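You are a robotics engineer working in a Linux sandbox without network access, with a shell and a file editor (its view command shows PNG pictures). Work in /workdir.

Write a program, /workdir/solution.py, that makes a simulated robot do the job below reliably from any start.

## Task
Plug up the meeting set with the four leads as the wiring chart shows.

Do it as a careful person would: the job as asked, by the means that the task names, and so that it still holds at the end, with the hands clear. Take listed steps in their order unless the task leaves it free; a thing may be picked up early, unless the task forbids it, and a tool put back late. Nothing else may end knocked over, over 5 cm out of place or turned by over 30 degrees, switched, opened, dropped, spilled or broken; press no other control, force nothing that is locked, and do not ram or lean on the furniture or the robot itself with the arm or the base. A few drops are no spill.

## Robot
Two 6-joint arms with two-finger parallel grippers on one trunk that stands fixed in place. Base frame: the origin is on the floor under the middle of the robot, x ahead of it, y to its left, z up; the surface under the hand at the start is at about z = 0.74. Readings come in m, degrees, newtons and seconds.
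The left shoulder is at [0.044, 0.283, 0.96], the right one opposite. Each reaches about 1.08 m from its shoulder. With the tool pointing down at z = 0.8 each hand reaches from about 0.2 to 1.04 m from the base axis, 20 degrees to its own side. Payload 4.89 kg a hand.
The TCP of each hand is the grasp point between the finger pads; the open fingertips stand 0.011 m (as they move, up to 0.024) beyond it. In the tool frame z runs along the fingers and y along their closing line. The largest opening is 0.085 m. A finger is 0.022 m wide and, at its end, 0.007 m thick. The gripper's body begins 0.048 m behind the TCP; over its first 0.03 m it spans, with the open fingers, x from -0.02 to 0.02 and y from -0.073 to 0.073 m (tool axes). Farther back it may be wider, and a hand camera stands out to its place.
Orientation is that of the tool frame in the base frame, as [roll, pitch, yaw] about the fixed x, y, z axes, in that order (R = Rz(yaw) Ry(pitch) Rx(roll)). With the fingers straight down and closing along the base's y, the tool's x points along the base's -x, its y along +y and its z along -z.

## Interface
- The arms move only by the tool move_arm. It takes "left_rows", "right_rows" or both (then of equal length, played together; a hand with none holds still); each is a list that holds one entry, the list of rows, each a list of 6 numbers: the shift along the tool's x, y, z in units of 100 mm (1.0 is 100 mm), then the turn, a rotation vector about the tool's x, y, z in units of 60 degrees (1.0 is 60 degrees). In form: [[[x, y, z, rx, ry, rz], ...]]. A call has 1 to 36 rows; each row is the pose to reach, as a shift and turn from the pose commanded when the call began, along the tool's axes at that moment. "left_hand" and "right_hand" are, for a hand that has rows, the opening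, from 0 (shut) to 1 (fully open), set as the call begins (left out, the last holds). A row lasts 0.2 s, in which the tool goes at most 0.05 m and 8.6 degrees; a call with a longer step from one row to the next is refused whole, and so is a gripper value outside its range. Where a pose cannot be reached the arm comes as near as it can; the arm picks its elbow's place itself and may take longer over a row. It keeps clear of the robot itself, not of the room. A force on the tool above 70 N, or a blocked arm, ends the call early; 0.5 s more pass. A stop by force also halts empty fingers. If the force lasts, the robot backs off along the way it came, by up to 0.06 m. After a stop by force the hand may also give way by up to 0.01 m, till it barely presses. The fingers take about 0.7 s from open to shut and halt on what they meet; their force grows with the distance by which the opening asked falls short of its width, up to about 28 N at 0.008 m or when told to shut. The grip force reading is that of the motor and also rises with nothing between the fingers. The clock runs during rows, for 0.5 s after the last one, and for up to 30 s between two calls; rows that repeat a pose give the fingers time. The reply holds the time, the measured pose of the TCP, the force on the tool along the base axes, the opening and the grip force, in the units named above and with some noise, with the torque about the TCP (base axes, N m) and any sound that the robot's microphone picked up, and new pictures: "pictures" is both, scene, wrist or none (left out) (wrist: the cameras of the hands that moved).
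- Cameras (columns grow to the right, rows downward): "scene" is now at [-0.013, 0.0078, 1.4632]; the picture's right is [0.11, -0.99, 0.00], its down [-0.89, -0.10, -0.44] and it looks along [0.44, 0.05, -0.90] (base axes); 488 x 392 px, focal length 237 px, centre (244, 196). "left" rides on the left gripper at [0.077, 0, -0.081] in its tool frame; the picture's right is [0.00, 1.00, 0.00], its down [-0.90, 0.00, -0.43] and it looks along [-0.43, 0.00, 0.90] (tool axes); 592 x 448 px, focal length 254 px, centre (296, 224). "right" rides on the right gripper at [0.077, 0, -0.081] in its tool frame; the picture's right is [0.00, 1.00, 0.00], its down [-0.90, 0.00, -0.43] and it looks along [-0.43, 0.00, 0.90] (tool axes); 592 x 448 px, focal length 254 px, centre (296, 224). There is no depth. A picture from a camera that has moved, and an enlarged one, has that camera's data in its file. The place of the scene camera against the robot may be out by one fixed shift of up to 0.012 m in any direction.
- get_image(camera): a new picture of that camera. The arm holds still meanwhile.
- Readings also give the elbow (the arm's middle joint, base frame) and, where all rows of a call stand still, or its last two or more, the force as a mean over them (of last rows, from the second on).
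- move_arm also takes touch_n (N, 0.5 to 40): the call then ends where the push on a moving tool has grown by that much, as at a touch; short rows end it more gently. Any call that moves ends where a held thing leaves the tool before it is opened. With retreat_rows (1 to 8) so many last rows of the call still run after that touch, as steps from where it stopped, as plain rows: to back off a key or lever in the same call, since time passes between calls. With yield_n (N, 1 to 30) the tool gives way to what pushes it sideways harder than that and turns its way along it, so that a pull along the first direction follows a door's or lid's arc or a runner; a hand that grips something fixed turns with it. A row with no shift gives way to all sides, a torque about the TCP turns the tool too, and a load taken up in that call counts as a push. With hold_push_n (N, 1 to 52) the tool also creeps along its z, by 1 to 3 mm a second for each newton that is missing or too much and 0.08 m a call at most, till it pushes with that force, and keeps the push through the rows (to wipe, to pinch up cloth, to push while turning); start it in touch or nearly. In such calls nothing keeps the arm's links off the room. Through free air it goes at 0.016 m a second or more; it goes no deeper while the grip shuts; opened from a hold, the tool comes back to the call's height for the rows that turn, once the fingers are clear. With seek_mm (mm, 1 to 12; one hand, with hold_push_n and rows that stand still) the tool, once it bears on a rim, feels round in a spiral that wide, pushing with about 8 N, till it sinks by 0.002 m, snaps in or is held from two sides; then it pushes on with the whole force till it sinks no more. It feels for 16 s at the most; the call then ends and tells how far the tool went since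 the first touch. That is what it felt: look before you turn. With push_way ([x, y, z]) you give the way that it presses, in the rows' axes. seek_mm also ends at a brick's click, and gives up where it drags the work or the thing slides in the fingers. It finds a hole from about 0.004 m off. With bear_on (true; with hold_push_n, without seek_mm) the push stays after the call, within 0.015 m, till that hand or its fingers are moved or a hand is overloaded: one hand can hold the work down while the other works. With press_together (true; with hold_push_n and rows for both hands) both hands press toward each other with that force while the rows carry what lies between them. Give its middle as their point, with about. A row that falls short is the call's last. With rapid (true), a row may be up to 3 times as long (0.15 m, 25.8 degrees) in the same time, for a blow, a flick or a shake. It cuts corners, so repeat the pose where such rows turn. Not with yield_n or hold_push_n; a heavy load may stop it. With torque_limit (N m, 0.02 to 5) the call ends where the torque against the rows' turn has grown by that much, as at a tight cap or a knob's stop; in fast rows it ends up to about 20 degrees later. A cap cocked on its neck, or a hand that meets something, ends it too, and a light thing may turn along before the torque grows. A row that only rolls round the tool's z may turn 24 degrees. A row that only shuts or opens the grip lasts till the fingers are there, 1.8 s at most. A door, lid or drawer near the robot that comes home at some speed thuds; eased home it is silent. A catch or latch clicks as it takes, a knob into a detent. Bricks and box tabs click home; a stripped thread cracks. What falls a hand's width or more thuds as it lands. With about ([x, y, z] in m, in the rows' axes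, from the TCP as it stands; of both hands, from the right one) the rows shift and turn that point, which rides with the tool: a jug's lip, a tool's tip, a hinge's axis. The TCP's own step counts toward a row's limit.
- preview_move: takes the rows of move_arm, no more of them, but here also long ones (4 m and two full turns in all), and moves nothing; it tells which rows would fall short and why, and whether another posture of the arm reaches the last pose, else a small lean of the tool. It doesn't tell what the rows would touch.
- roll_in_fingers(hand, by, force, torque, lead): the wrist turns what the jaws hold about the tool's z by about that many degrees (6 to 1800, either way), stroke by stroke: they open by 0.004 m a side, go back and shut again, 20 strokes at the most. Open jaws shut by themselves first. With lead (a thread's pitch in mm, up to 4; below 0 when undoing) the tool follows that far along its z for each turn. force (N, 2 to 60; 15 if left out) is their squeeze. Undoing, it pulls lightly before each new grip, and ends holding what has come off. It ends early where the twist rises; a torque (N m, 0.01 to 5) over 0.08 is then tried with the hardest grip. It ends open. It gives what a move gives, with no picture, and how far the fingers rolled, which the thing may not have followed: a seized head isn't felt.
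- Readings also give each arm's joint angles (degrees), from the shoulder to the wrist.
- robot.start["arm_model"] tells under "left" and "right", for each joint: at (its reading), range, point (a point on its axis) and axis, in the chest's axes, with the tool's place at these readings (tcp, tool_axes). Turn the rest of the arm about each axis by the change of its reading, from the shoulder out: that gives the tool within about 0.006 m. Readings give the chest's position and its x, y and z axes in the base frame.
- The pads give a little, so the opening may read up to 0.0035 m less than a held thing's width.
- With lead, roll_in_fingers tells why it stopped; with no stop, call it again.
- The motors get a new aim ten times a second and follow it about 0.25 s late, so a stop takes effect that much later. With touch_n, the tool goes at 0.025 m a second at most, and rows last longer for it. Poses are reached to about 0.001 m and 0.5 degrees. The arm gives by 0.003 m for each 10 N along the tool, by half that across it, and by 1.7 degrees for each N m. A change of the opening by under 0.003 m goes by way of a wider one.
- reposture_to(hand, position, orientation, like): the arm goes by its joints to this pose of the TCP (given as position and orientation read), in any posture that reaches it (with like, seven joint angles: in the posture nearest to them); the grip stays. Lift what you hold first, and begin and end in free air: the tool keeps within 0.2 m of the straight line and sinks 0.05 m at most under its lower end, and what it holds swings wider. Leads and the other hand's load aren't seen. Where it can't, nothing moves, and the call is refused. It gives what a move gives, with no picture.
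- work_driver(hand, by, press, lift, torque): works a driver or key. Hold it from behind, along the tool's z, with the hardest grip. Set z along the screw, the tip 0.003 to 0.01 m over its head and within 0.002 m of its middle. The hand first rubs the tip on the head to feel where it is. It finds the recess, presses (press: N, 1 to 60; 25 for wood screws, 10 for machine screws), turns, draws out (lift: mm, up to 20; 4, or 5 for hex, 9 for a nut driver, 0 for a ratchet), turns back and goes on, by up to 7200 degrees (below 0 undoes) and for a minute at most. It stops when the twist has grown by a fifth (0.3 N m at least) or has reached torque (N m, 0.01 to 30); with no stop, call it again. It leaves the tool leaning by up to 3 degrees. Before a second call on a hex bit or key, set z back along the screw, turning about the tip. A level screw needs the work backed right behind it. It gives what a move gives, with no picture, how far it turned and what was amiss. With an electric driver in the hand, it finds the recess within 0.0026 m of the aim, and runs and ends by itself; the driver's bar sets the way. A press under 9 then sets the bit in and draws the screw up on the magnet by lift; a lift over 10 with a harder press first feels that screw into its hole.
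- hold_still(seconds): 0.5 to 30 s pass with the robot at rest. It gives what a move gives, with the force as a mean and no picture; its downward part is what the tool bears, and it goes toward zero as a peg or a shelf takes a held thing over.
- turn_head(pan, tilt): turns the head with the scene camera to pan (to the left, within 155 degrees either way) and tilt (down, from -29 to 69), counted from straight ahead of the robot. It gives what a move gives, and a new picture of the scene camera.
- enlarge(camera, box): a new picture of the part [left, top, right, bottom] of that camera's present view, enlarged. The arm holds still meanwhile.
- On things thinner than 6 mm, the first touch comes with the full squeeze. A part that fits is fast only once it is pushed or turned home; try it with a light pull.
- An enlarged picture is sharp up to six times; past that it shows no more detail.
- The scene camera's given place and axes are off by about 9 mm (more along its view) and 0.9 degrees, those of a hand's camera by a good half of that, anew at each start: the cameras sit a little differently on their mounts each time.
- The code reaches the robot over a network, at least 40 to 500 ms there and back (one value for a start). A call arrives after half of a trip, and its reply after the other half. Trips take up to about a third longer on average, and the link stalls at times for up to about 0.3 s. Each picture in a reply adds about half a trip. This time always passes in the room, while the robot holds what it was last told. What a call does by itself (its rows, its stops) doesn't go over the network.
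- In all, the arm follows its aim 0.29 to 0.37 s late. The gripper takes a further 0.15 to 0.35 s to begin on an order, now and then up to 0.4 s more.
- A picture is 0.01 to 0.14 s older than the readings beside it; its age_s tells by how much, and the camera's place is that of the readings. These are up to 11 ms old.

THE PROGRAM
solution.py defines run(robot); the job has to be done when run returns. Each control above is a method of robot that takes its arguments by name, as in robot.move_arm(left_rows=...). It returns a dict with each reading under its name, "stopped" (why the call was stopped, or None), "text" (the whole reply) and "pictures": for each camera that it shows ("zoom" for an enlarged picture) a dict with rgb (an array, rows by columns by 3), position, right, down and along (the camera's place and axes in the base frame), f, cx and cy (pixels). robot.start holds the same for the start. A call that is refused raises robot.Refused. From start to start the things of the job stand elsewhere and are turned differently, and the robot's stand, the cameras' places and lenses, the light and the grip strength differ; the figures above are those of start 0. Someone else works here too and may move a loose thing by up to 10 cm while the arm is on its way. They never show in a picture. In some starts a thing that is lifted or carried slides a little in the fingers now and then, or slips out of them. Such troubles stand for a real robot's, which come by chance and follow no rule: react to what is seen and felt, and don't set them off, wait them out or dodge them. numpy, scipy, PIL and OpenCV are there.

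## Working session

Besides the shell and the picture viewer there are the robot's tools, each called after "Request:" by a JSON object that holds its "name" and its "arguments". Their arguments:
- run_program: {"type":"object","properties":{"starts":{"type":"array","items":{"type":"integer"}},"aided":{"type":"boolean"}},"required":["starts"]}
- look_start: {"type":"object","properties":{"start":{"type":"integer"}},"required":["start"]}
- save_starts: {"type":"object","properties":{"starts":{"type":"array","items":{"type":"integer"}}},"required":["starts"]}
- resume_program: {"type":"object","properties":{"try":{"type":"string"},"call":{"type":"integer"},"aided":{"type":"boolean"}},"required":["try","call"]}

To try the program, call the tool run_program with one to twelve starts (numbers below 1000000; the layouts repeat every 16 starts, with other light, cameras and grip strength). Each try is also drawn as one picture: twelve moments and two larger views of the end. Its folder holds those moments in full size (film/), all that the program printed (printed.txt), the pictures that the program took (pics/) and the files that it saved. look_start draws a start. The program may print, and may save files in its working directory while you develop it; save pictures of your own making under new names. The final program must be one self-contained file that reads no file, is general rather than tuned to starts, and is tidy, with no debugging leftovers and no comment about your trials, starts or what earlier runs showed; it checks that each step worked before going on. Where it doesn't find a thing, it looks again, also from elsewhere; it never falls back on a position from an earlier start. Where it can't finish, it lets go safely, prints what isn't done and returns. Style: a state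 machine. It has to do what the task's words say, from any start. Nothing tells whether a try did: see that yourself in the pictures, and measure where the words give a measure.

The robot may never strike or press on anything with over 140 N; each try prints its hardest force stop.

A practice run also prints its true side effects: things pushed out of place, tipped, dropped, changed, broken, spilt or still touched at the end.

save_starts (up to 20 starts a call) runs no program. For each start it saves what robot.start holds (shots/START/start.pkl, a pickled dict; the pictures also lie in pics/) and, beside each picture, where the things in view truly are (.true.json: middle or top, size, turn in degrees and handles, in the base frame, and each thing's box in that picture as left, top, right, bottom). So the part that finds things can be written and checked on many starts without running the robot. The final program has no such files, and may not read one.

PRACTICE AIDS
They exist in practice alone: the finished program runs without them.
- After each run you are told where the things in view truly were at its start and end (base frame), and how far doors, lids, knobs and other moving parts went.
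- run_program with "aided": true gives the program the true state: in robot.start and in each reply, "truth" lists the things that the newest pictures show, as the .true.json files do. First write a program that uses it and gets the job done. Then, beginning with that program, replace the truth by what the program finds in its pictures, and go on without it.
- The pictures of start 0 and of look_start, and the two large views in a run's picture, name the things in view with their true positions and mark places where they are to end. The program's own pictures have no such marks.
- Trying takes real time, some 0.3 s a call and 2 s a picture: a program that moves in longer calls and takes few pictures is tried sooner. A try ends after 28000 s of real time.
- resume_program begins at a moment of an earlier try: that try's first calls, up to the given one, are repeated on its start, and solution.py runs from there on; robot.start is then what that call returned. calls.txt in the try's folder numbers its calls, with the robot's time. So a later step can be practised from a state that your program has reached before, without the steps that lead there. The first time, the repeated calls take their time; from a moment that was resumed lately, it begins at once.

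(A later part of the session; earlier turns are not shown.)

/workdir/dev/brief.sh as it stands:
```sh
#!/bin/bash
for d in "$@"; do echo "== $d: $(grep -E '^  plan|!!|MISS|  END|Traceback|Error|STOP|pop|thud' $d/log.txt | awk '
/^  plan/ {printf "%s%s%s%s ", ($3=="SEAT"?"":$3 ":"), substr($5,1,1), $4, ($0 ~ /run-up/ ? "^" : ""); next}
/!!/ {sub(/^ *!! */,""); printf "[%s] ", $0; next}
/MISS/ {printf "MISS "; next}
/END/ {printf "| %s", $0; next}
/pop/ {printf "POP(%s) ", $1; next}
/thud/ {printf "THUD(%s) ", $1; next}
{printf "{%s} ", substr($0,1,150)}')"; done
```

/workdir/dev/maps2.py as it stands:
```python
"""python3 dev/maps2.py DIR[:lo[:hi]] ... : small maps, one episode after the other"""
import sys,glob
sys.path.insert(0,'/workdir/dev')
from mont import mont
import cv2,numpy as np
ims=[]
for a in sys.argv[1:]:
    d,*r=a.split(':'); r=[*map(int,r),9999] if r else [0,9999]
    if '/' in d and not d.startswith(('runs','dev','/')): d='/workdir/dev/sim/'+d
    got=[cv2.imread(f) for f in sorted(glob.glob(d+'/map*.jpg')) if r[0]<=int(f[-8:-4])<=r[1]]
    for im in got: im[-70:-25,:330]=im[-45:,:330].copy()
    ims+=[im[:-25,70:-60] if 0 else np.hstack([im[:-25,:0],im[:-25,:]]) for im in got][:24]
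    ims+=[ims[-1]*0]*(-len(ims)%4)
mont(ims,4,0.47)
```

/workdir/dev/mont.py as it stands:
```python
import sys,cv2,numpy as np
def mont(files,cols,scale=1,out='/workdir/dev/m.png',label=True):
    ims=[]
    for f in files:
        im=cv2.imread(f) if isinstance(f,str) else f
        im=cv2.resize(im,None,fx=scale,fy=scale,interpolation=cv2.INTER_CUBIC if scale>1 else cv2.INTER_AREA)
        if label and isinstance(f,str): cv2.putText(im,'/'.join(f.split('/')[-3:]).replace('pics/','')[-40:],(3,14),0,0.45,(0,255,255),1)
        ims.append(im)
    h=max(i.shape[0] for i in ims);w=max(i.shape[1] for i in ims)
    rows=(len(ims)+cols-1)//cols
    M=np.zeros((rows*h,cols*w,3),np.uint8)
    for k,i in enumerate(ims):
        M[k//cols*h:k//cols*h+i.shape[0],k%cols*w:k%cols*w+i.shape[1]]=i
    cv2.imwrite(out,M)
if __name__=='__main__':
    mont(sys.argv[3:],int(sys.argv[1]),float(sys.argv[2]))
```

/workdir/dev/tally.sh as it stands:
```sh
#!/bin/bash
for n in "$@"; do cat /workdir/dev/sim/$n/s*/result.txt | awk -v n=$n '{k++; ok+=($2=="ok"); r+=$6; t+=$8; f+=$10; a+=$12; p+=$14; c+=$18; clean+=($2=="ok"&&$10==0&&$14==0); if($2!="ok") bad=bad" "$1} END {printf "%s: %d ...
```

Request:
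{"name": "run_program", "arguments": {"starts": [73,72,75,76,48,49,50,52]}}

```text
start 73: the program ran to its end; ended at 875 s after 471 calls; force stops 0; side effects: none; picture: runs/031_start73/film.png
truly, at the start (base frame, m): blue lead middle [0.333, -0.098, 0.744]; blue plug middle [0.443, -0.075, 0.747], turned -101.0 degrees; blue plug middle [0.424, -0.163, 0.746], turned -102.0 degrees; yellow lead middle [0.383, 0.191, 0.743]; yellow plug middle [0.492, 0.168, 0.745], turned -125.0 degrees; yellow plug middle [0.439, 0.095, 0.745], turned -125.0 degrees; red lead middle [0.387, -0.347, 0.743]; red plug middle [0.481, -0.288, 0.745], turned -82.0 degrees; red plug middle [0.494, -0.378, 0.745], turned -82.0 degrees; green lead middle [0.408, -0.069, 0.743]; green plug middle [0.493, 0.002, 0.746], turned -74.0 degrees; green plug middle [0.518, -0.084, 0.746], turned -74.0 degrees; grey travel mouse middle [0.61, -0.495, 0.751], turned -82.0 degrees; wiring chart middle [0.799, 0.002, 0.873], turned -81.0 degrees; blue mailer left inner wall middle [0.443, -0.501, 0.741], turned to 0.0 degrees (shut 90.0, open 0.0); blue mailer left wall top middle [0.443, -0.535, 0.741], turned to 0.0 degrees (shut 90.0, open 0.0)
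truly, at the end (base frame, m): blue lead middle [0.453, 0.077, 0.769]; blue plug middle [0.536, 0.2, 0.772], turned -90.0 degrees; blue plug middle [0.536, -0.003, 0.772], turned -91.0 degrees; yellow lead middle [0.438, 0.022, 0.76]; yellow plug middle [0.534, 0.095, 0.771], turned -90.0 degrees; yellow plug middle [0.534, -0.051, 0.773], turned -91.0 degrees; red lead middle [0.437, -0.166, 0.756]; red plug middle [0.535, -0.099, 0.772], turned -90.0 degrees; red plug middle [0.535, -0.23, 0.772], turned -90.0 degrees; green lead middle [0.451, -0.223, 0.761]; green plug middle [0.535, -0.147, 0.772], turned -90.0 degrees; green plug middle [0.534, -0.343, 0.772], turned -91.0 degrees; blue mailer front wall middle [0.353, -0.7, 0.741], turned to 0.0 degrees (shut 90.0, open 0.0); blue mailer left front ear middle [0.354, -0.579, 0.741], turned to -0.0 degrees (shut 90.0, open 0.0); blue mailer right front ear middle [0.354, -0.821, 0.741], turned to -0.0 degrees (shut 90.0, open 0.0); blue mailer middle [0.443, -0.7, 0.741], turned -90.0 degrees
truly, parts that move: blue mailer left inner wall turns from 90 (shut) to 0 (open) degrees: 0 at the start, 0 to 0 on the way, 0 at the end; blue mailer left wall top turns from 90 (shut) to 0 (open) degrees: 0 at the start, 0 to 0 on the way, 0 at the end; blue mailer front wall turns from 90 (shut) to 0 (open) degrees: 0 at the start, 0 to 0 on the way, 0 at the end; blue mailer left front ear turns from 90 (shut) to 0 (open) degrees: -0 at the start, -0 to -0 on the way, -0 at the end; blue mailer left outer wall turns from 90 (shut) to 0 (open) degrees: -0 at the start, -0 to -0 on the way, -0 at the end; blue mailer left back ear turns from 90 (shut) to 0 (open) degrees: 0 at the start, 0 to 0 on the way, 0 at the end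; blue mailer right front ear turns from 90 (shut) to 0 (open) degrees: -0 at the start, -0 to -0 on the way, -0 at the end
All eight plugs are home.

start 72: the program ran to its end; ended at 502 s after 237 calls; force stops 0; side effects: none; picture: runs/031_start72/film.png
truly, at the start (base frame, m): blue lead middle [0.463, -0.183, 0.744]; blue plug middle [0.551, -0.121, 0.746], turned -76.0 degrees; blue plug middle [0.573, -0.208, 0.746], turned -76.0 degrees; yellow lead middle [0.426, 0.11, 0.743]; yellow plug middle [0.505, 0.188, 0.745], turned -69.0 degrees; yellow plug middle [0.537, 0.104, 0.745], turned -69.0 degrees; red lead middle [0.457, -0.289, 0.743]; red plug middle [0.568, -0.298, 0.745], turned -119.0 degrees; red plug middle [0.525, -0.377, 0.745], turned -119.0 degrees; green lead middle [0.371, -0.098, 0.743]; green plug middle [0.472, -0.053, 0.746], turned -90.0 degrees; green plug middle [0.473, -0.143, 0.746], turned -90.0 degrees; blue mailer left inner wall middle [0.493, -0.551, 0.741], turned to 0.0 degrees (shut 90.0, open 0.0); blue mailer left wall top middle [0.493, -0.585, 0.741], turned to 0.0 degrees (shut 90.0, open 0.0); blue mailer left outer wall middle [0.493, -0.62, 0.741], turned to -0.0 degrees (shut 90.0, open 0.0); grey travel mouse middle [0.66, -0.545, 0.751], turned -82.0 degrees
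truly, at the end (base frame, m): blue lead middle [0.496, 0.052, 0.761]; blue plug middle [0.586, 0.15, 0.772], turned -90.0 degrees; blue plug middle [0.587, -0.053, 0.772], turned -90.0 degrees; yellow lead middle [0.488, -0.028, 0.757]; yellow plug middle [0.585, -0.101, 0.772], turned -90.0 degrees; red lead middle [0.487, -0.214, 0.757]; red plug middle [0.585, -0.149, 0.772], turned -90.0 degrees; red plug middle [0.585, -0.28, 0.772], turned -90.0 degrees; green lead middle [0.494, -0.294, 0.761]; green plug middle [0.585, -0.197, 0.772], turned -90.0 degrees; green plug middle [0.585, -0.392, 0.772], turned -90.0 degrees; blue mailer left front ear middle [0.404, -0.629, 0.741], turned to -0.0 degrees (shut 90.0, open 0.0); blue mailer front wall middle [0.403, -0.75, 0.741], turned to 0.0 degrees (shut 90.0, open 0.0); blue mailer right front ear middle [0.404, -0.871, 0.741], turned to -0.0 degrees (shut 90.0, open 0.0); blue mailer middle [0.493, -0.75, 0.741], turned -90.0 degrees; blue mailer left outer wall middle [0.493, -0.62, 0.741], turned to -0.0 degrees (shut 90.0, open 0.0)
truly, parts that move: blue mailer left inner wall turns from 90 (shut) to 0 (open) degrees: 0 at the start, 0 to 0 on the way, 0 at the end; blue mailer left wall top turns from 90 (shut) to 0 (open) degrees: 0 at the start, 0 to 0 on the way, 0 at the end; blue mailer left outer wall turns from 90 (shut) to 0 (open) degrees: -0 at the start, -0 to -0 on the way, -0 at the end; blue mailer front wall turns from 90 (shut) to 0 (open) degrees: 0 at the start, 0 to 0 on the way, 0 at the end; blue mailer left front ear turns from 90 (shut) to 0 (open) degrees: -0 at the start, -0 to -0 on the way, -0 at the end; blue mailer right front ear turns from 90 (shut) to 0 (open) degrees: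 -0 at the start, -0 to -0 on the way, -0 at the end; blue mailer left back ear turns from 90 (shut) to 0 (open) degrees: 0 at the start, 0 to 0 on the way, 0 at the end; blue mailer left lid wing turns from 90 (shut) to 0 (open) degrees: 0 at the start, 0 to 0 on the way, 0 at the end
All eight plugs are home.

start 75: the program ran to its end; ended at 427 s after 230 calls; force stops 0; side effects: none; picture: runs/031_start75/film.png
truly, at the start (base frame, m): blue lead middle [0.35, -0.011, 0.743]; blue plug middle [0.451, 0.038, 0.746], turned -87.0 degrees; blue plug middle [0.456, -0.051, 0.746], turned -88.0 degrees; yellow lead middle [0.319, 0.139, 0.743]; yellow plug middle [0.416, 0.191, 0.745], turned -86.0 degrees; yellow plug middle [0.423, 0.101, 0.745], turned -86.0 degrees; red lead middle [0.315, -0.158, 0.743]; red plug middle [0.425, -0.163, 0.745], turned -117.0 degrees; red plug middle [0.385, -0.244, 0.745], turned -116.0 degrees; green lead middle [0.287, -0.034, 0.744]; green plug middle [0.392, -0.003, 0.746], turned -99.0 degrees; green plug middle [0.381, -0.095, 0.746], turned -97.0 degrees; grey travel mouse middle [0.56, -0.495, 0.751], turned -82.0 degrees; blue mailer left lid wing middle [0.573, -0.59, 0.741], turned to 0.0 degrees (shut 90.0, open 0.0); wiring chart middle [0.789, -0.123, 0.873], turned -91.0 degrees; leaflet middle [0.819, -0.7, 0.873], turned -90.0 degrees
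truly, at the end (base frame, m): blue lead middle [0.395, 0.098, 0.759]; blue plug middle [0.487, 0.2, 0.772], turned -90.0 degrees; blue plug middle [0.486, -0.003, 0.772], turned -90.0 degrees; yellow lead middle [0.388, 0.021, 0.756]; yellow plug middle [0.484, 0.095, 0.772], turned -90.0 degrees; yellow plug middle [0.484, -0.051, 0.772], turned -90.0 degrees; red lead middle [0.387, -0.165, 0.757]; red plug middle [0.485, -0.099, 0.772], turned -90.0 degrees; red plug middle [0.485, -0.23, 0.772], turned -90.0 degrees; green lead middle [0.393, -0.244, 0.76]; green plug middle [0.484, -0.147, 0.772], turned -90.0 degrees; green plug middle [0.484, -0.343, 0.772], turned -91.0 degrees; blue mailer front wall middle [0.302, -0.7, 0.741], turned to 0.0 degrees (shut 90.0, open 0.0); blue mailer middle [0.393, -0.7, 0.741], turned -90.0 degrees; blue mailer left front ear middle [0.303, -0.579, 0.741], turned to -0.0 degrees (shut 90.0, open 0.0); blue mailer right front ear middle [0.303, -0.821, 0.741], turned to -0.0 degrees (shut 90.0, open 0.0)
truly, parts that move: blue mailer left lid wing turns from 90 (shut) to 0 (open) degrees: 0 at the start, 0 to 0 on the way, 0 at the end; blue mailer left outer wall turns from 90 (shut) to 0 (open) degrees: -0 at the start, -0 to -0 on the way, -0 at the end; blue mailer left wall top turns from 90 (shut) to 0 (open) degrees: 0 at the start, 0 to 0 on the way, 0 at the end; blue mailer back wall turns from 90 (shut) to 0 (open) degrees: -0 at the start, -0 to -0 on the way, -0 at the end; blue mailer front wall turns from 90 (shut) to 0 (open) degrees: 0 at the start, 0 to 0 on the way, 0 at the end; blue mailer right front ear turns from 90 (shut) to 0 (open) degrees: -0 at the start, -0 to -0 on the way, -0 at the end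; blue mailer left inner wall turns from 90 (shut) to 0 (open) degrees: 0 at the start, 0 to 0 on the way, 0 at the end; blue mailer left back ear turns from 90 (shut) to 0 (open) degrees: 0 at the start, 0 to 0 on the way, 0 at the end
All eight plugs are home.

start 76: the program ran to its end; ended at 554 s after 251 calls; force stops 0; side effects: none; picture: runs/031_start76/film.png
truly, at the start (base frame, m): blue lead middle [0.35, 0.017, 0.743]; blue plug middle [0.457, 0.052, 0.746], turned -95.0 degrees; blue plug middle [0.448, -0.038, 0.746], turned -95.0 degrees; yellow lead middle [0.228, 0.083, 0.742]; yellow plug middle [0.337, 0.105, 0.745], turned -103.0 degrees; yellow plug middle [0.316, 0.016, 0.746], turned -102.0 degrees; red lead middle [0.362, -0.263, 0.743]; red plug middle [0.47, -0.288, 0.745], turned -125.0 degrees; green lead middle [0.359, -0.191, 0.745]; green plug middle [0.415, -0.097, 0.746], turned -56.0 degrees; green plug middle [0.469, -0.171, 0.746], turned -57.0 degrees; wiring chart middle [0.764, -0.168, 0.873], turned -90.0 degrees; grey travel mouse middle [0.56, -0.495, 0.751], turned -82.0 degrees; blue mailer left lid wing middle [0.573, -0.589, 0.741], turned to 0.0 degrees (shut 90.0, open 0.0); blue mailer left back ear middle [0.482, -0.579, 0.741], turned to 0.0 degrees (shut 90.0, open 0.0); blue mailer left inner wall middle [0.393, -0.501, 0.741], turned to 0.0 degrees (shut 90.0, open 0.0)
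truly, at the end (base frame, m): blue lead middle [0.395, 0.098, 0.76]; blue plug middle [0.486, 0.2, 0.772], turned -90.0 degrees; blue plug middle [0.487, -0.003, 0.772], turned -90.0 degrees; yellow lead middle [0.388, 0.021, 0.756]; red lead middle [0.387, -0.164, 0.757]; red plug middle [0.485, -0.099, 0.772], turned -90.0 degrees; red plug middle [0.485, -0.23, 0.772], turned -90.0 degrees; green lead middle [0.394, -0.245, 0.76]; green plug middle [0.484, -0.147, 0.772], turned -89.0 degrees; green plug middle [0.485, -0.343, 0.772], turned -91.0 degrees; blue mailer front wall middle [0.303, -0.7, 0.741], turned to 0.0 degrees (shut 90.0, open 0.0); blue mailer middle [0.393, -0.7, 0.741], turned -90.0 degrees; blue mailer left front ear middle [0.304, -0.579, 0.741], turned to -0.0 degrees (shut 90.0, open 0.0); blue mailer right front ear middle [0.304, -0.821, 0.741], turned to -0.0 degrees (shut 90.0, open 0.0); blue mailer left outer wall middle [0.393, -0.57, 0.741], turned to -0.0 degrees (shut 90.0, open 0.0); blue mailer right outer wall middle [0.393, -0.83, 0.741], turned to -0.0 degrees (shut 90.0, open 0.0)
truly, parts that move: blue mailer left lid wing turns from 90 (shut) to 0 (open) degrees: 0 at the start, 0 to 0 on the way, 0 at the end; blue mailer left back ear turns from 90 (shut) to 0 (open) degrees: 0 at the start, 0 to 0 on the way, 0 at the end; blue mailer left inner wall turns from 90 (shut) to 0 (open) degrees: 0 at the start, 0 to 0 on the way, 0 at the end; blue mailer left outer wall turns from 90 (shut) to 0 (open) degrees: -0 at the start, -0 to -0 on the way, -0 at the end; blue mailer left wall top turns from 90 (shut) to 0 (open) degrees: 0 at the start, 0 to 0 on the way, 0 at the end; blue mailer back wall turns from 90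 (shut) to 0 (open) degrees: -0 at the start, -0 to -0 on the way, -0 at the end; blue mailer front wall turns from 90 (shut) to 0 (open) degrees: 0 at the start, 0 to 0 on the way, 0 at the end; blue mailer right front ear turns from 90 (shut) to 0 (open) degrees: -0 at the start, -0 to -0 on the way, -0 at the end
All eight plugs are home.

start 48: the program ran to its end; ended at 471 s after 253 calls; force stops 0; side effects: none; picture: runs/031_start48/film.png
truly, at the start (base frame, m): blue lead middle [0.317, 0.065, 0.743]; blue plug middle [0.415, 0.101, 0.746], turned -85.0 degrees; blue plug middle [0.423, 0.011, 0.746], turned -85.0 degrees; yellow lead middle [0.237, 0.23, 0.743]; yellow plug middle [0.335, 0.28, 0.745], turned -87.0 degrees; yellow plug middle [0.34, 0.19, 0.745], turned -87.0 degrees; red lead middle [0.275, -0.165, 0.743]; red plug middle [0.385, -0.177, 0.745], turned -120.0 degrees; red plug middle [0.34, -0.255, 0.745], turned -120.0 degrees; green lead middle [0.236, -0.083, 0.745]; green plug middle [0.302, 0.006, 0.746], turned -60.0 degrees; green plug middle [0.347, -0.072, 0.746], turned -61.0 degrees; wiring chart middle [0.683, 0.0, 0.873], turned -103.0 degrees; grey travel mouse middle [0.51, -0.395, 0.751], turned -82.0 degrees; blue mailer left lid wing middle [0.523, -0.49, 0.741], turned to 0.0 degrees (shut 90.0, open 0.0); leaflet middle [0.769, -0.6, 0.873], turned -90.0 degrees
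truly, at the end (base frame, m): blue lead middle [0.346, 0.206, 0.759]; blue plug middle [0.437, 0.3, 0.772], turned -90.0 degrees; blue plug middle [0.437, 0.097, 0.772], turned -90.0 degrees; yellow lead middle [0.338, 0.121, 0.757]; yellow plug middle [0.434, 0.049, 0.772], turned -90.0 degrees; red lead middle [0.337, -0.064, 0.757]; red plug middle [0.434, 0.001, 0.772], turned -90.0 degrees; green lead middle [0.343, -0.145, 0.76]; green plug middle [0.434, -0.047, 0.772], turned -89.0 degrees; green plug middle [0.434, -0.243, 0.772], turned -90.0 degrees; blue mailer right front ear middle [0.253, -0.721, 0.741], turned to -0.0 degrees (shut 90.0, open 0.0); blue mailer right outer wall middle [0.343, -0.73, 0.741], turned to -0.0 degrees (shut 90.0, open 0.0); blue mailer front wall middle [0.252, -0.6, 0.741], turned to 0.0 degrees (shut 90.0, open 0.0); blue mailer right wall top middle [0.343, -0.765, 0.741], turned to 0.0 degrees (shut 90.0, open 0.0); blue mailer middle [0.343, -0.6, 0.741], turned -90.0 degrees; blue mailer right inner wall middle [0.343, -0.799, 0.741], turned to 0.0 degrees (shut 90.0, open 0.0)
truly, parts that move: blue mailer left lid wing turns from 90 (shut) to 0 (open) degrees: 0 at the start, 0 to 0 on the way, 0 at the end; blue mailer front wall turns from 90 (shut) to 0 (open) degrees: 0 at the start, 0 to 0 on the way, 0 at the end; blue mailer right back ear turns from 90 (shut) to 0 (open) degrees: 0 at the start, 0 to 0 on the way, 0 at the end; blue mailer back wall turns from 90 (shut) to 0 (open) degrees: -0 at the start, -0 to -0 on the way, -0 at the end; blue mailer right front ear turns from 90 (shut) to 0 (open) degrees: -0 at the start, -0 to -0 on the way, -0 at the end; blue mailer right inner wall turns from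 90 (shut) to 0 (open) degrees: 0 at the start, 0 to 0 on the way, 0 at the end; blue mailer left inner wall turns from 90 (shut) to 0 (open) degrees: 0 at the start, 0 to 0 on the way, 0 at the end; blue mailer left wall top turns from 90 (shut) to 0 (open) degrees: 0 at the start, 0 to 0 on the way, 0 at the end
All eight plugs are home.

start 49: the program ran to its end; ended at 556 s after 298 calls; force stops 0; side effects: none; picture: runs/031_start49/film.png
truly, at the start (base frame, m): blue lead middle [0.352, -0.047, 0.743]; blue plug middle [0.46, -0.019, 0.746], turned -99.0 degrees; blue plug middle [0.446, -0.108, 0.746], turned -99.0 degrees; yellow lead middle [0.319, 0.107, 0.743]; yellow plug middle [0.411, 0.167, 0.745], turned -81.0 degrees; yellow plug middle [0.426, 0.078, 0.745], turned -81.0 degrees; red lead middle [0.367, -0.311, 0.743]; red plug middle [0.467, -0.263, 0.745], turned -88.0 degrees; red plug middle [0.47, -0.353, 0.745], turned -88.0 degrees; green lead middle [0.27, -0.073, 0.744]; green plug middle [0.377, -0.044, 0.746], turned -99.0 degrees; green plug middle [0.363, -0.134, 0.746], turned -99.0 degrees; grey travel mouse middle [0.56, -0.545, 0.751], turned -82.0 degrees; blue mailer left lid wing middle [0.573, -0.639, 0.741], turned to 0.0 degrees (shut 90.0, open 0.0); blue mailer left back ear middle [0.482, -0.629, 0.741], turned to 0.0 degrees (shut 90.0, open 0.0); wiring chart middle [0.741, -0.208, 0.873], turned -84.0 degrees
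truly, at the end (base frame, m): blue lead middle [0.395, 0.048, 0.759]; blue plug middle [0.486, 0.15, 0.772], turned -90.0 degrees; blue plug middle [0.487, -0.053, 0.772], turned -90.0 degrees; yellow lead middle [0.388, -0.029, 0.756]; yellow plug middle [0.484, 0.045, 0.772], turned -90.0 degrees; yellow plug middle [0.485, -0.101, 0.772], turned -90.0 degrees; red lead middle [0.387, -0.214, 0.757]; red plug middle [0.485, -0.149, 0.772], turned -90.0 degrees; red plug middle [0.485, -0.28, 0.772], turned -90.0 degrees; green lead middle [0.394, -0.294, 0.76]; green plug middle [0.484, -0.197, 0.772], turned -89.0 degrees; green plug middle [0.485, -0.392, 0.772], turned -90.0 degrees; blue mailer left front ear middle [0.304, -0.629, 0.741], turned to -0.0 degrees (shut 90.0, open 0.0); blue mailer front wall middle [0.303, -0.75, 0.741], turned to 0.0 degrees (shut 90.0, open 0.0); blue mailer middle [0.393, -0.75, 0.741], turned -90.0 degrees; blue mailer left outer wall middle [0.393, -0.62, 0.741], turned to -0.0 degrees (shut 90.0, open 0.0)
truly, parts that move: blue mailer left lid wing turns from 90 (shut) to 0 (open) degrees: 0 at the start, 0 to 0 on the way, 0 at the end; blue mailer left back ear turns from 90 (shut) to 0 (open) degrees: 0 at the start, 0 to 0 on the way, 0 at the end; blue mailer left outer wall turns from 90 (shut) to 0 (open) degrees: -0 at the start, -0 to -0 on the way, -0 at the end; blue mailer left wall top turns from 90 (shut) to 0 (open) degrees: 0 at the start, 0 to 0 on the way, 0 at the end; blue mailer left inner wall turns from 90 (shut) to 0 (open) degrees: 0 at the start, 0 to 0 on the way, 0 at the end; blue mailer front wall turns from 90 (shut) to 0 (open) degrees: 0 at the start, 0 to 0 on the way, 0 at the end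; blue mailer left front ear turns from 90 (shut) to 0 (open) degrees: -0 at the start, -0 to -0 on the way, -0 at the end
All eight plugs are home.

start 50: the program ran to its end; ended at 561 s after 277 calls; force stops 0; side effects: none; picture: runs/031_start50/film.png
truly, at the start (base frame, m): blue lead middle [0.466, -0.027, 0.743]; blue plug middle [0.568, 0.014, 0.746], turned -89.0 degrees; blue plug middle [0.57, -0.076, 0.746], turned -89.0 degrees; yellow lead middle [0.462, 0.179, 0.743]; yellow plug middle [0.571, 0.194, 0.745], turned -106.0 degrees; yellow plug middle [0.546, 0.107, 0.745], turned -106.0 degrees; red lead middle [0.383, -0.287, 0.743]; red plug middle [0.48, -0.233, 0.745], turned -84.0 degrees; red plug middle [0.488, -0.322, 0.745], turned -84.0 degrees; green lead middle [0.391, -0.17, 0.743]; green plug middle [0.468, -0.09, 0.746], turned -68.0 degrees; green plug middle [0.502, -0.174, 0.746], turned -68.0 degrees; grey travel mouse middle [0.66, -0.495, 0.751], turned -82.0 degrees; blue mailer left inner wall middle [0.493, -0.501, 0.741], turned to 0.0 degrees (shut 90.0, open 0.0); blue mailer left wall top middle [0.493, -0.535, 0.741], turned to 0.0 degrees (shut 90.0, open 0.0); blue mailer left back ear middle [0.582, -0.579, 0.741], turned to 0.0 degrees (shut 90.0, open 0.0)
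truly, at the end (base frame, m): blue lead middle [0.495, 0.101, 0.759]; blue plug middle [0.586, 0.2, 0.772], turned -90.0 degrees; blue plug middle [0.587, -0.003, 0.772], turned -90.0 degrees; yellow lead middle [0.488, 0.021, 0.756]; yellow plug middle [0.584, 0.095, 0.772], turned -90.0 degrees; yellow plug middle [0.584, -0.051, 0.772], turned -90.0 degrees; red lead middle [0.487, -0.164, 0.757]; red plug middle [0.584, -0.099, 0.772], turned -90.0 degrees; red plug middle [0.584, -0.23, 0.772], turned -90.0 degrees; green lead middle [0.493, -0.245, 0.76]; green plug middle [0.584, -0.147, 0.772], turned -89.0 degrees; green plug middle [0.584, -0.343, 0.772], turned -90.0 degrees; blue mailer front wall middle [0.402, -0.7, 0.741], turned to 0.0 degrees (shut 90.0, open 0.0); blue mailer left front ear middle [0.403, -0.579, 0.741], turned to -0.0 degrees (shut 90.0, open 0.0); blue mailer right front ear middle [0.403, -0.821, 0.741], turned to -0.0 degrees (shut 90.0, open 0.0); blue mailer middle [0.493, -0.7, 0.741], turned -90.0 degrees
truly, parts that move: blue mailer left inner wall turns from 90 (shut) to 0 (open) degrees: 0 at the start, 0 to 0 on the way, 0 at the end; blue mailer left wall top turns from 90 (shut) to 0 (open) degrees: 0 at the start, 0 to 0 on the way, 0 at the end; blue mailer left back ear turns from 90 (shut) to 0 (open) degrees: 0 at the start, 0 to 0 on the way, 0 at the end; blue mailer front wall turns from 90 (shut) to 0 (open) degrees: 0 at the start, 0 to 0 on the way, 0 at the end; blue mailer left front ear turns from 90 (shut) to 0 (open) degrees: -0 at the start, -0 to -0 on the way, -0 at the end; blue mailer left outer wall turns from 90 (shut) to 0 (open) degrees: -0 at the start, -0 to -0 on the way, -0 at the end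; blue mailer right front ear turns from 90 (shut) to 0 (open) degrees: -0 at the start, -0 to -0 on the way, -0 at the end
All eight plugs are home.

start 52: the program ran to its end; ended at 606 s after 298 calls; force stops 0; side effects: none; picture: runs/031_start52/film.png
truly, at the start (base frame, m): blue lead middle [0.415, 0.112, 0.743]; blue plug middle [0.524, 0.145, 0.746], turned -97.0 degrees; blue plug middle [0.51, 0.056, 0.746], turned -94.0 degrees; yellow lead middle [0.358, 0.124, 0.744]; yellow plug middle [0.442, 0.193, 0.745], turned -78.0 degrees; yellow plug middle [0.47, 0.105, 0.746], turned -75.0 degrees; red lead middle [0.364, -0.091, 0.743]; red plug middle [0.467, -0.048, 0.745], turned -92.0 degrees; red plug middle [0.464, -0.138, 0.745], turned -91.0 degrees; green lead middle [0.348, -0.034, 0.744]; green plug middle [0.454, -0.002, 0.746], turned -97.0 degrees; green plug middle [0.442, -0.092, 0.746], turned -97.0 degrees; grey travel mouse middle [0.61, -0.395, 0.751], turned -82.0 degrees; blue mailer left inner wall middle [0.443, -0.401, 0.741], turned to 0.0 degrees (shut 90.0, open 0.0); wiring chart middle [0.786, 0.067, 0.873], turned -85.0 degrees; blue mailer left wall top middle [0.443, -0.435, 0.741], turned to 0.0 degrees (shut 90.0, open 0.0)
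truly, at the end (base frame, m): blue lead middle [0.445, 0.198, 0.76]; blue plug middle [0.537, 0.3, 0.772], turned -90.0 degrees; blue plug middle [0.536, 0.097, 0.772], turned -90.0 degrees; yellow lead middle [0.438, 0.121, 0.757]; yellow plug middle [0.534, 0.195, 0.772], turned -90.0 degrees; yellow plug middle [0.534, 0.049, 0.772], turned -90.0 degrees; red lead middle [0.437, -0.065, 0.757]; red plug middle [0.535, 0.001, 0.772], turned -90.0 degrees; red plug middle [0.534, -0.13, 0.772], turned -90.0 degrees; green lead middle [0.443, -0.144, 0.76]; green plug middle [0.534, -0.047, 0.772], turned -90.0 degrees; green plug middle [0.534, -0.243, 0.772], turned -91.0 degrees; blue mailer right front ear middle [0.353, -0.721, 0.741], turned to -0.0 degrees (shut 90.0, open 0.0); blue mailer front wall middle [0.352, -0.6, 0.741], turned to 0.0 degrees (shut 90.0, open 0.0); blue mailer right outer wall middle [0.443, -0.73, 0.741], turned to -0.0 degrees (shut 90.0, open 0.0); blue mailer right wall top middle [0.443, -0.765, 0.741], turned to 0.0 degrees (shut 90.0, open 0.0)
truly, parts that move: blue mailer left inner wall turns from 90 (shut) to 0 (open) degrees: 0 at the start, 0 to 0 on the way, 0 at the end; blue mailer left wall top turns from 90 (shut) to 0 (open) degrees: 0 at the start, 0 to 0 on the way, 0 at the end; blue mailer right front ear turns from 90 (shut) to 0 (open) degrees: -0 at the start, -0 to -0 on the way, -0 at the end; blue mailer front wall turns from 90 (shut) to 0 (open) degrees: 0 at the start, 0 to 0 on the way, 0 at the end; blue mailer right outer wall turns from 90 (shut) to 0 (open) degrees: -0 at the start, -0 to -0 on the way, -0 at the end; blue mailer right wall top turns from 90 (shut) to 0 (open) degrees: 0 at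 the start, 0 to 0 on the way, 0 at the end; blue mailer left front ear turns from 90 (shut) to 0 (open) degrees: -0 at the start, -0 to -0 on the way, -0 at the end; blue mailer back wall turns from 90 (shut) to 0 (open) degrees: -0 at the start, -0 to -0 on the way, -0 at the end
All eight plugs are home.
```

```bash
cd /workdir; dev/brief.sh runs/031_*; sort -n /tmp/p2r.log | awk '$6>14 || $2!="ok" || $14>0'; dev/tally.sh p2r; python3 dev/maps2.py runs/031_start73
```

```text
== runs/031_start48: SET_ASIDE:b0 b2 y3 SET_ASIDE:y1 b0 g5 r4 SET_ASIDE:r6 g7 r6 FREE:y1 y1^ |   END [0, 1, 2, 3, 4, 5, 6, 7] rounds 12 troubles 0 calls 253 t 471
== runs/031_start49: SET_ASIDE:g7 {    #33 t85.8 r n14 [-113.   -95.7   35.6] [-179.8, 15.0, 148.9] F[-0.4  0.3 -0.9] w0.1 g27  | STOP stopped in row 14 (right hand): the held thing lef} [lay_down stopped in row 14 (right hand): the held thing left the tool; the commanded pose is now the measured one] SET_ASIDE:g7 g5 {    #64 t149.8 r n21 [-116.9   55.2   84.5] [179.7, 14.8, -165.9] F[-0.3 -0.2 -0.5] w0.0 g27  | STOP stopped in row 9 (right hand): the held thing lef} [carry stopped in row 9 (right hand): the held thing left the tool; the commanded pose is now the measured one] g5 r4 g7 SET_ASIDE:b0 b2 y3 SET_ASIDE:y1 b0 y1^ FREE:r6 r6^ {    #266 t508.2 r n16 [ -79.1 -156.3   49.2] [-179.7, 15.1, 172.6] F[-0.4  0.4  0.1] w0.1 g28  | STOP stopped in row 12 (right hand): the held thing l} [carry stopped in row 12 (right hand): the held thing left the tool; the commanded pose is now the measured one] r6 |   END [0, 1, 2, 3, 4, 5, 6, 7] rounds 15 troubles 3 calls 298 t 556
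== runs/031_start50: SET_ASIDE:b0 b2 g5 [align the plug has moved too far in the fingers] y3 SET_ASIDE:y1 b0 y1^ SET_ASIDE:g7 g5 r4 SET_ASIDE:r6 g7 r6 |   END [0, 1, 2, 3, 4, 5, 6, 7] rounds 13 troubles 1 calls 277 t 561
== runs/031_start52: g5 g7 [grasp something is under a finger] SET_ASIDE:y3 b0 b2 y3 y1^ FREE:g7 g7 r4 [inspect another lead is in the fingers' way] FREE:N6 r6^ FREE:N4 r4 |   END [0, 1, 2, 3, 4, 5, 6, 7] rounds 14 troubles 2 calls 298 t 606
== runs/031_start72: SET_ASIDE:y3 y1 b0 SET_ASIDE:b2 r4 r6 FREE:g7 g7 g5 y3 b2 |   END [0, 1, 2, 3, 4, 5, 6, 7] rounds 11 troubles 0 calls 237 t 502
== runs/031_start73: SET_ASIDE:b0 SET_ASIDE:b2 SET_ASIDE:b0 SET_ASIDE:b2 SET_ASIDE:b0 SET_ASIDE:b2 SET_ASIDE:g7 g5 b2^ y3 y1 b0 SET_ASIDE:r4 r6 {    #263 t522.4 r n19 [ -59.5 -302.    78.4] [179.9, 14.8, -178.4] F[-0.5 -1.5 -0.3] w0.1 g17  | STOP stopped in row 8 (right hand): the held thing le} [carry stopped in row 8 (right hand): the held thing left the tool; the commanded pose is now the measured one] r6 SET_ASIDE:r4 g7 POP(#326) {    #357 t687.7 r n4 [-24.  -73.4  23.3] [179.6, 15.0, -180.0] F[-3.   0.5  4.2] w0.1 g12 right_hand=0.00 | STOP stopped in row 4 (right hand): the he} [press stopped in row 4 (right hand): the held thing left the tool; the commanded pose is now the measured one] POP(#359) [press the fingers did not get the plug] b0 FREE:g5 g5 r4 |   END [0, 1, 2, 3, 4, 5, 6, 7] rounds 21 troubles 3 calls 471 t 875
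== runs/031_start75: SET_ASIDE:r4 g7 g5 SET_ASIDE:b0 b2 y3 SET_ASIDE:y1 b0 y1^ r6^ r4 |   END [0, 1, 2, 3, 4, 5, 6, 7] rounds 11 troubles 0 calls 230 t 427
== runs/031_start76: SET_ASIDE:y1 SET_ASIDE:y3 b0 b2 y3 y1^ MISS SET_ASIDE:g7 g5 r4 SET_ASIDE:r6 g7 r6^ |   END [0, 1, 2, 3, 4, 5, 6, 7] rounds 12 troubles 0 calls 251 t 554
1043 ok home 8 rounds 21 troubles 11 free 4 aside 4 pops 4 slips 0 cpu 281 steps 64400 
p2r: 19/19 ok, clean 17, rounds 11.9 troubles 1.0 free 0.26 aside 3.05 pops 0.21 cpu 83  failed:
```

View /workdir/dev/m.png

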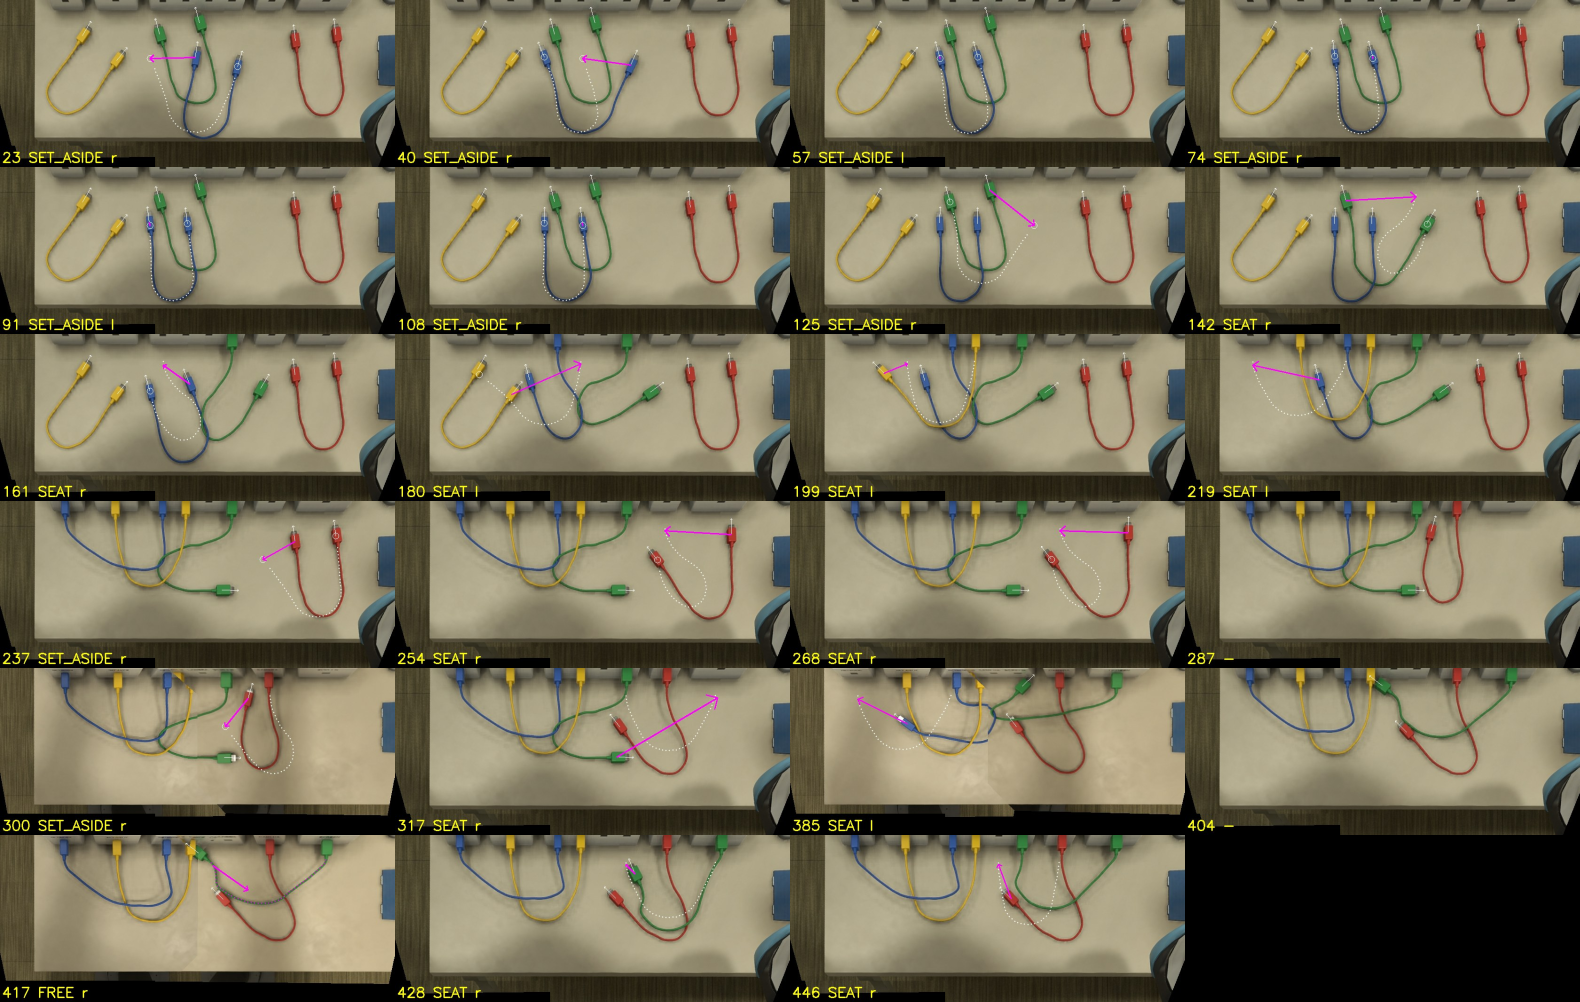

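```bash
cd /workdir; python3 dev/maps2.py runs/031_start48 runs/031_start52
```

```text
(no output)
```

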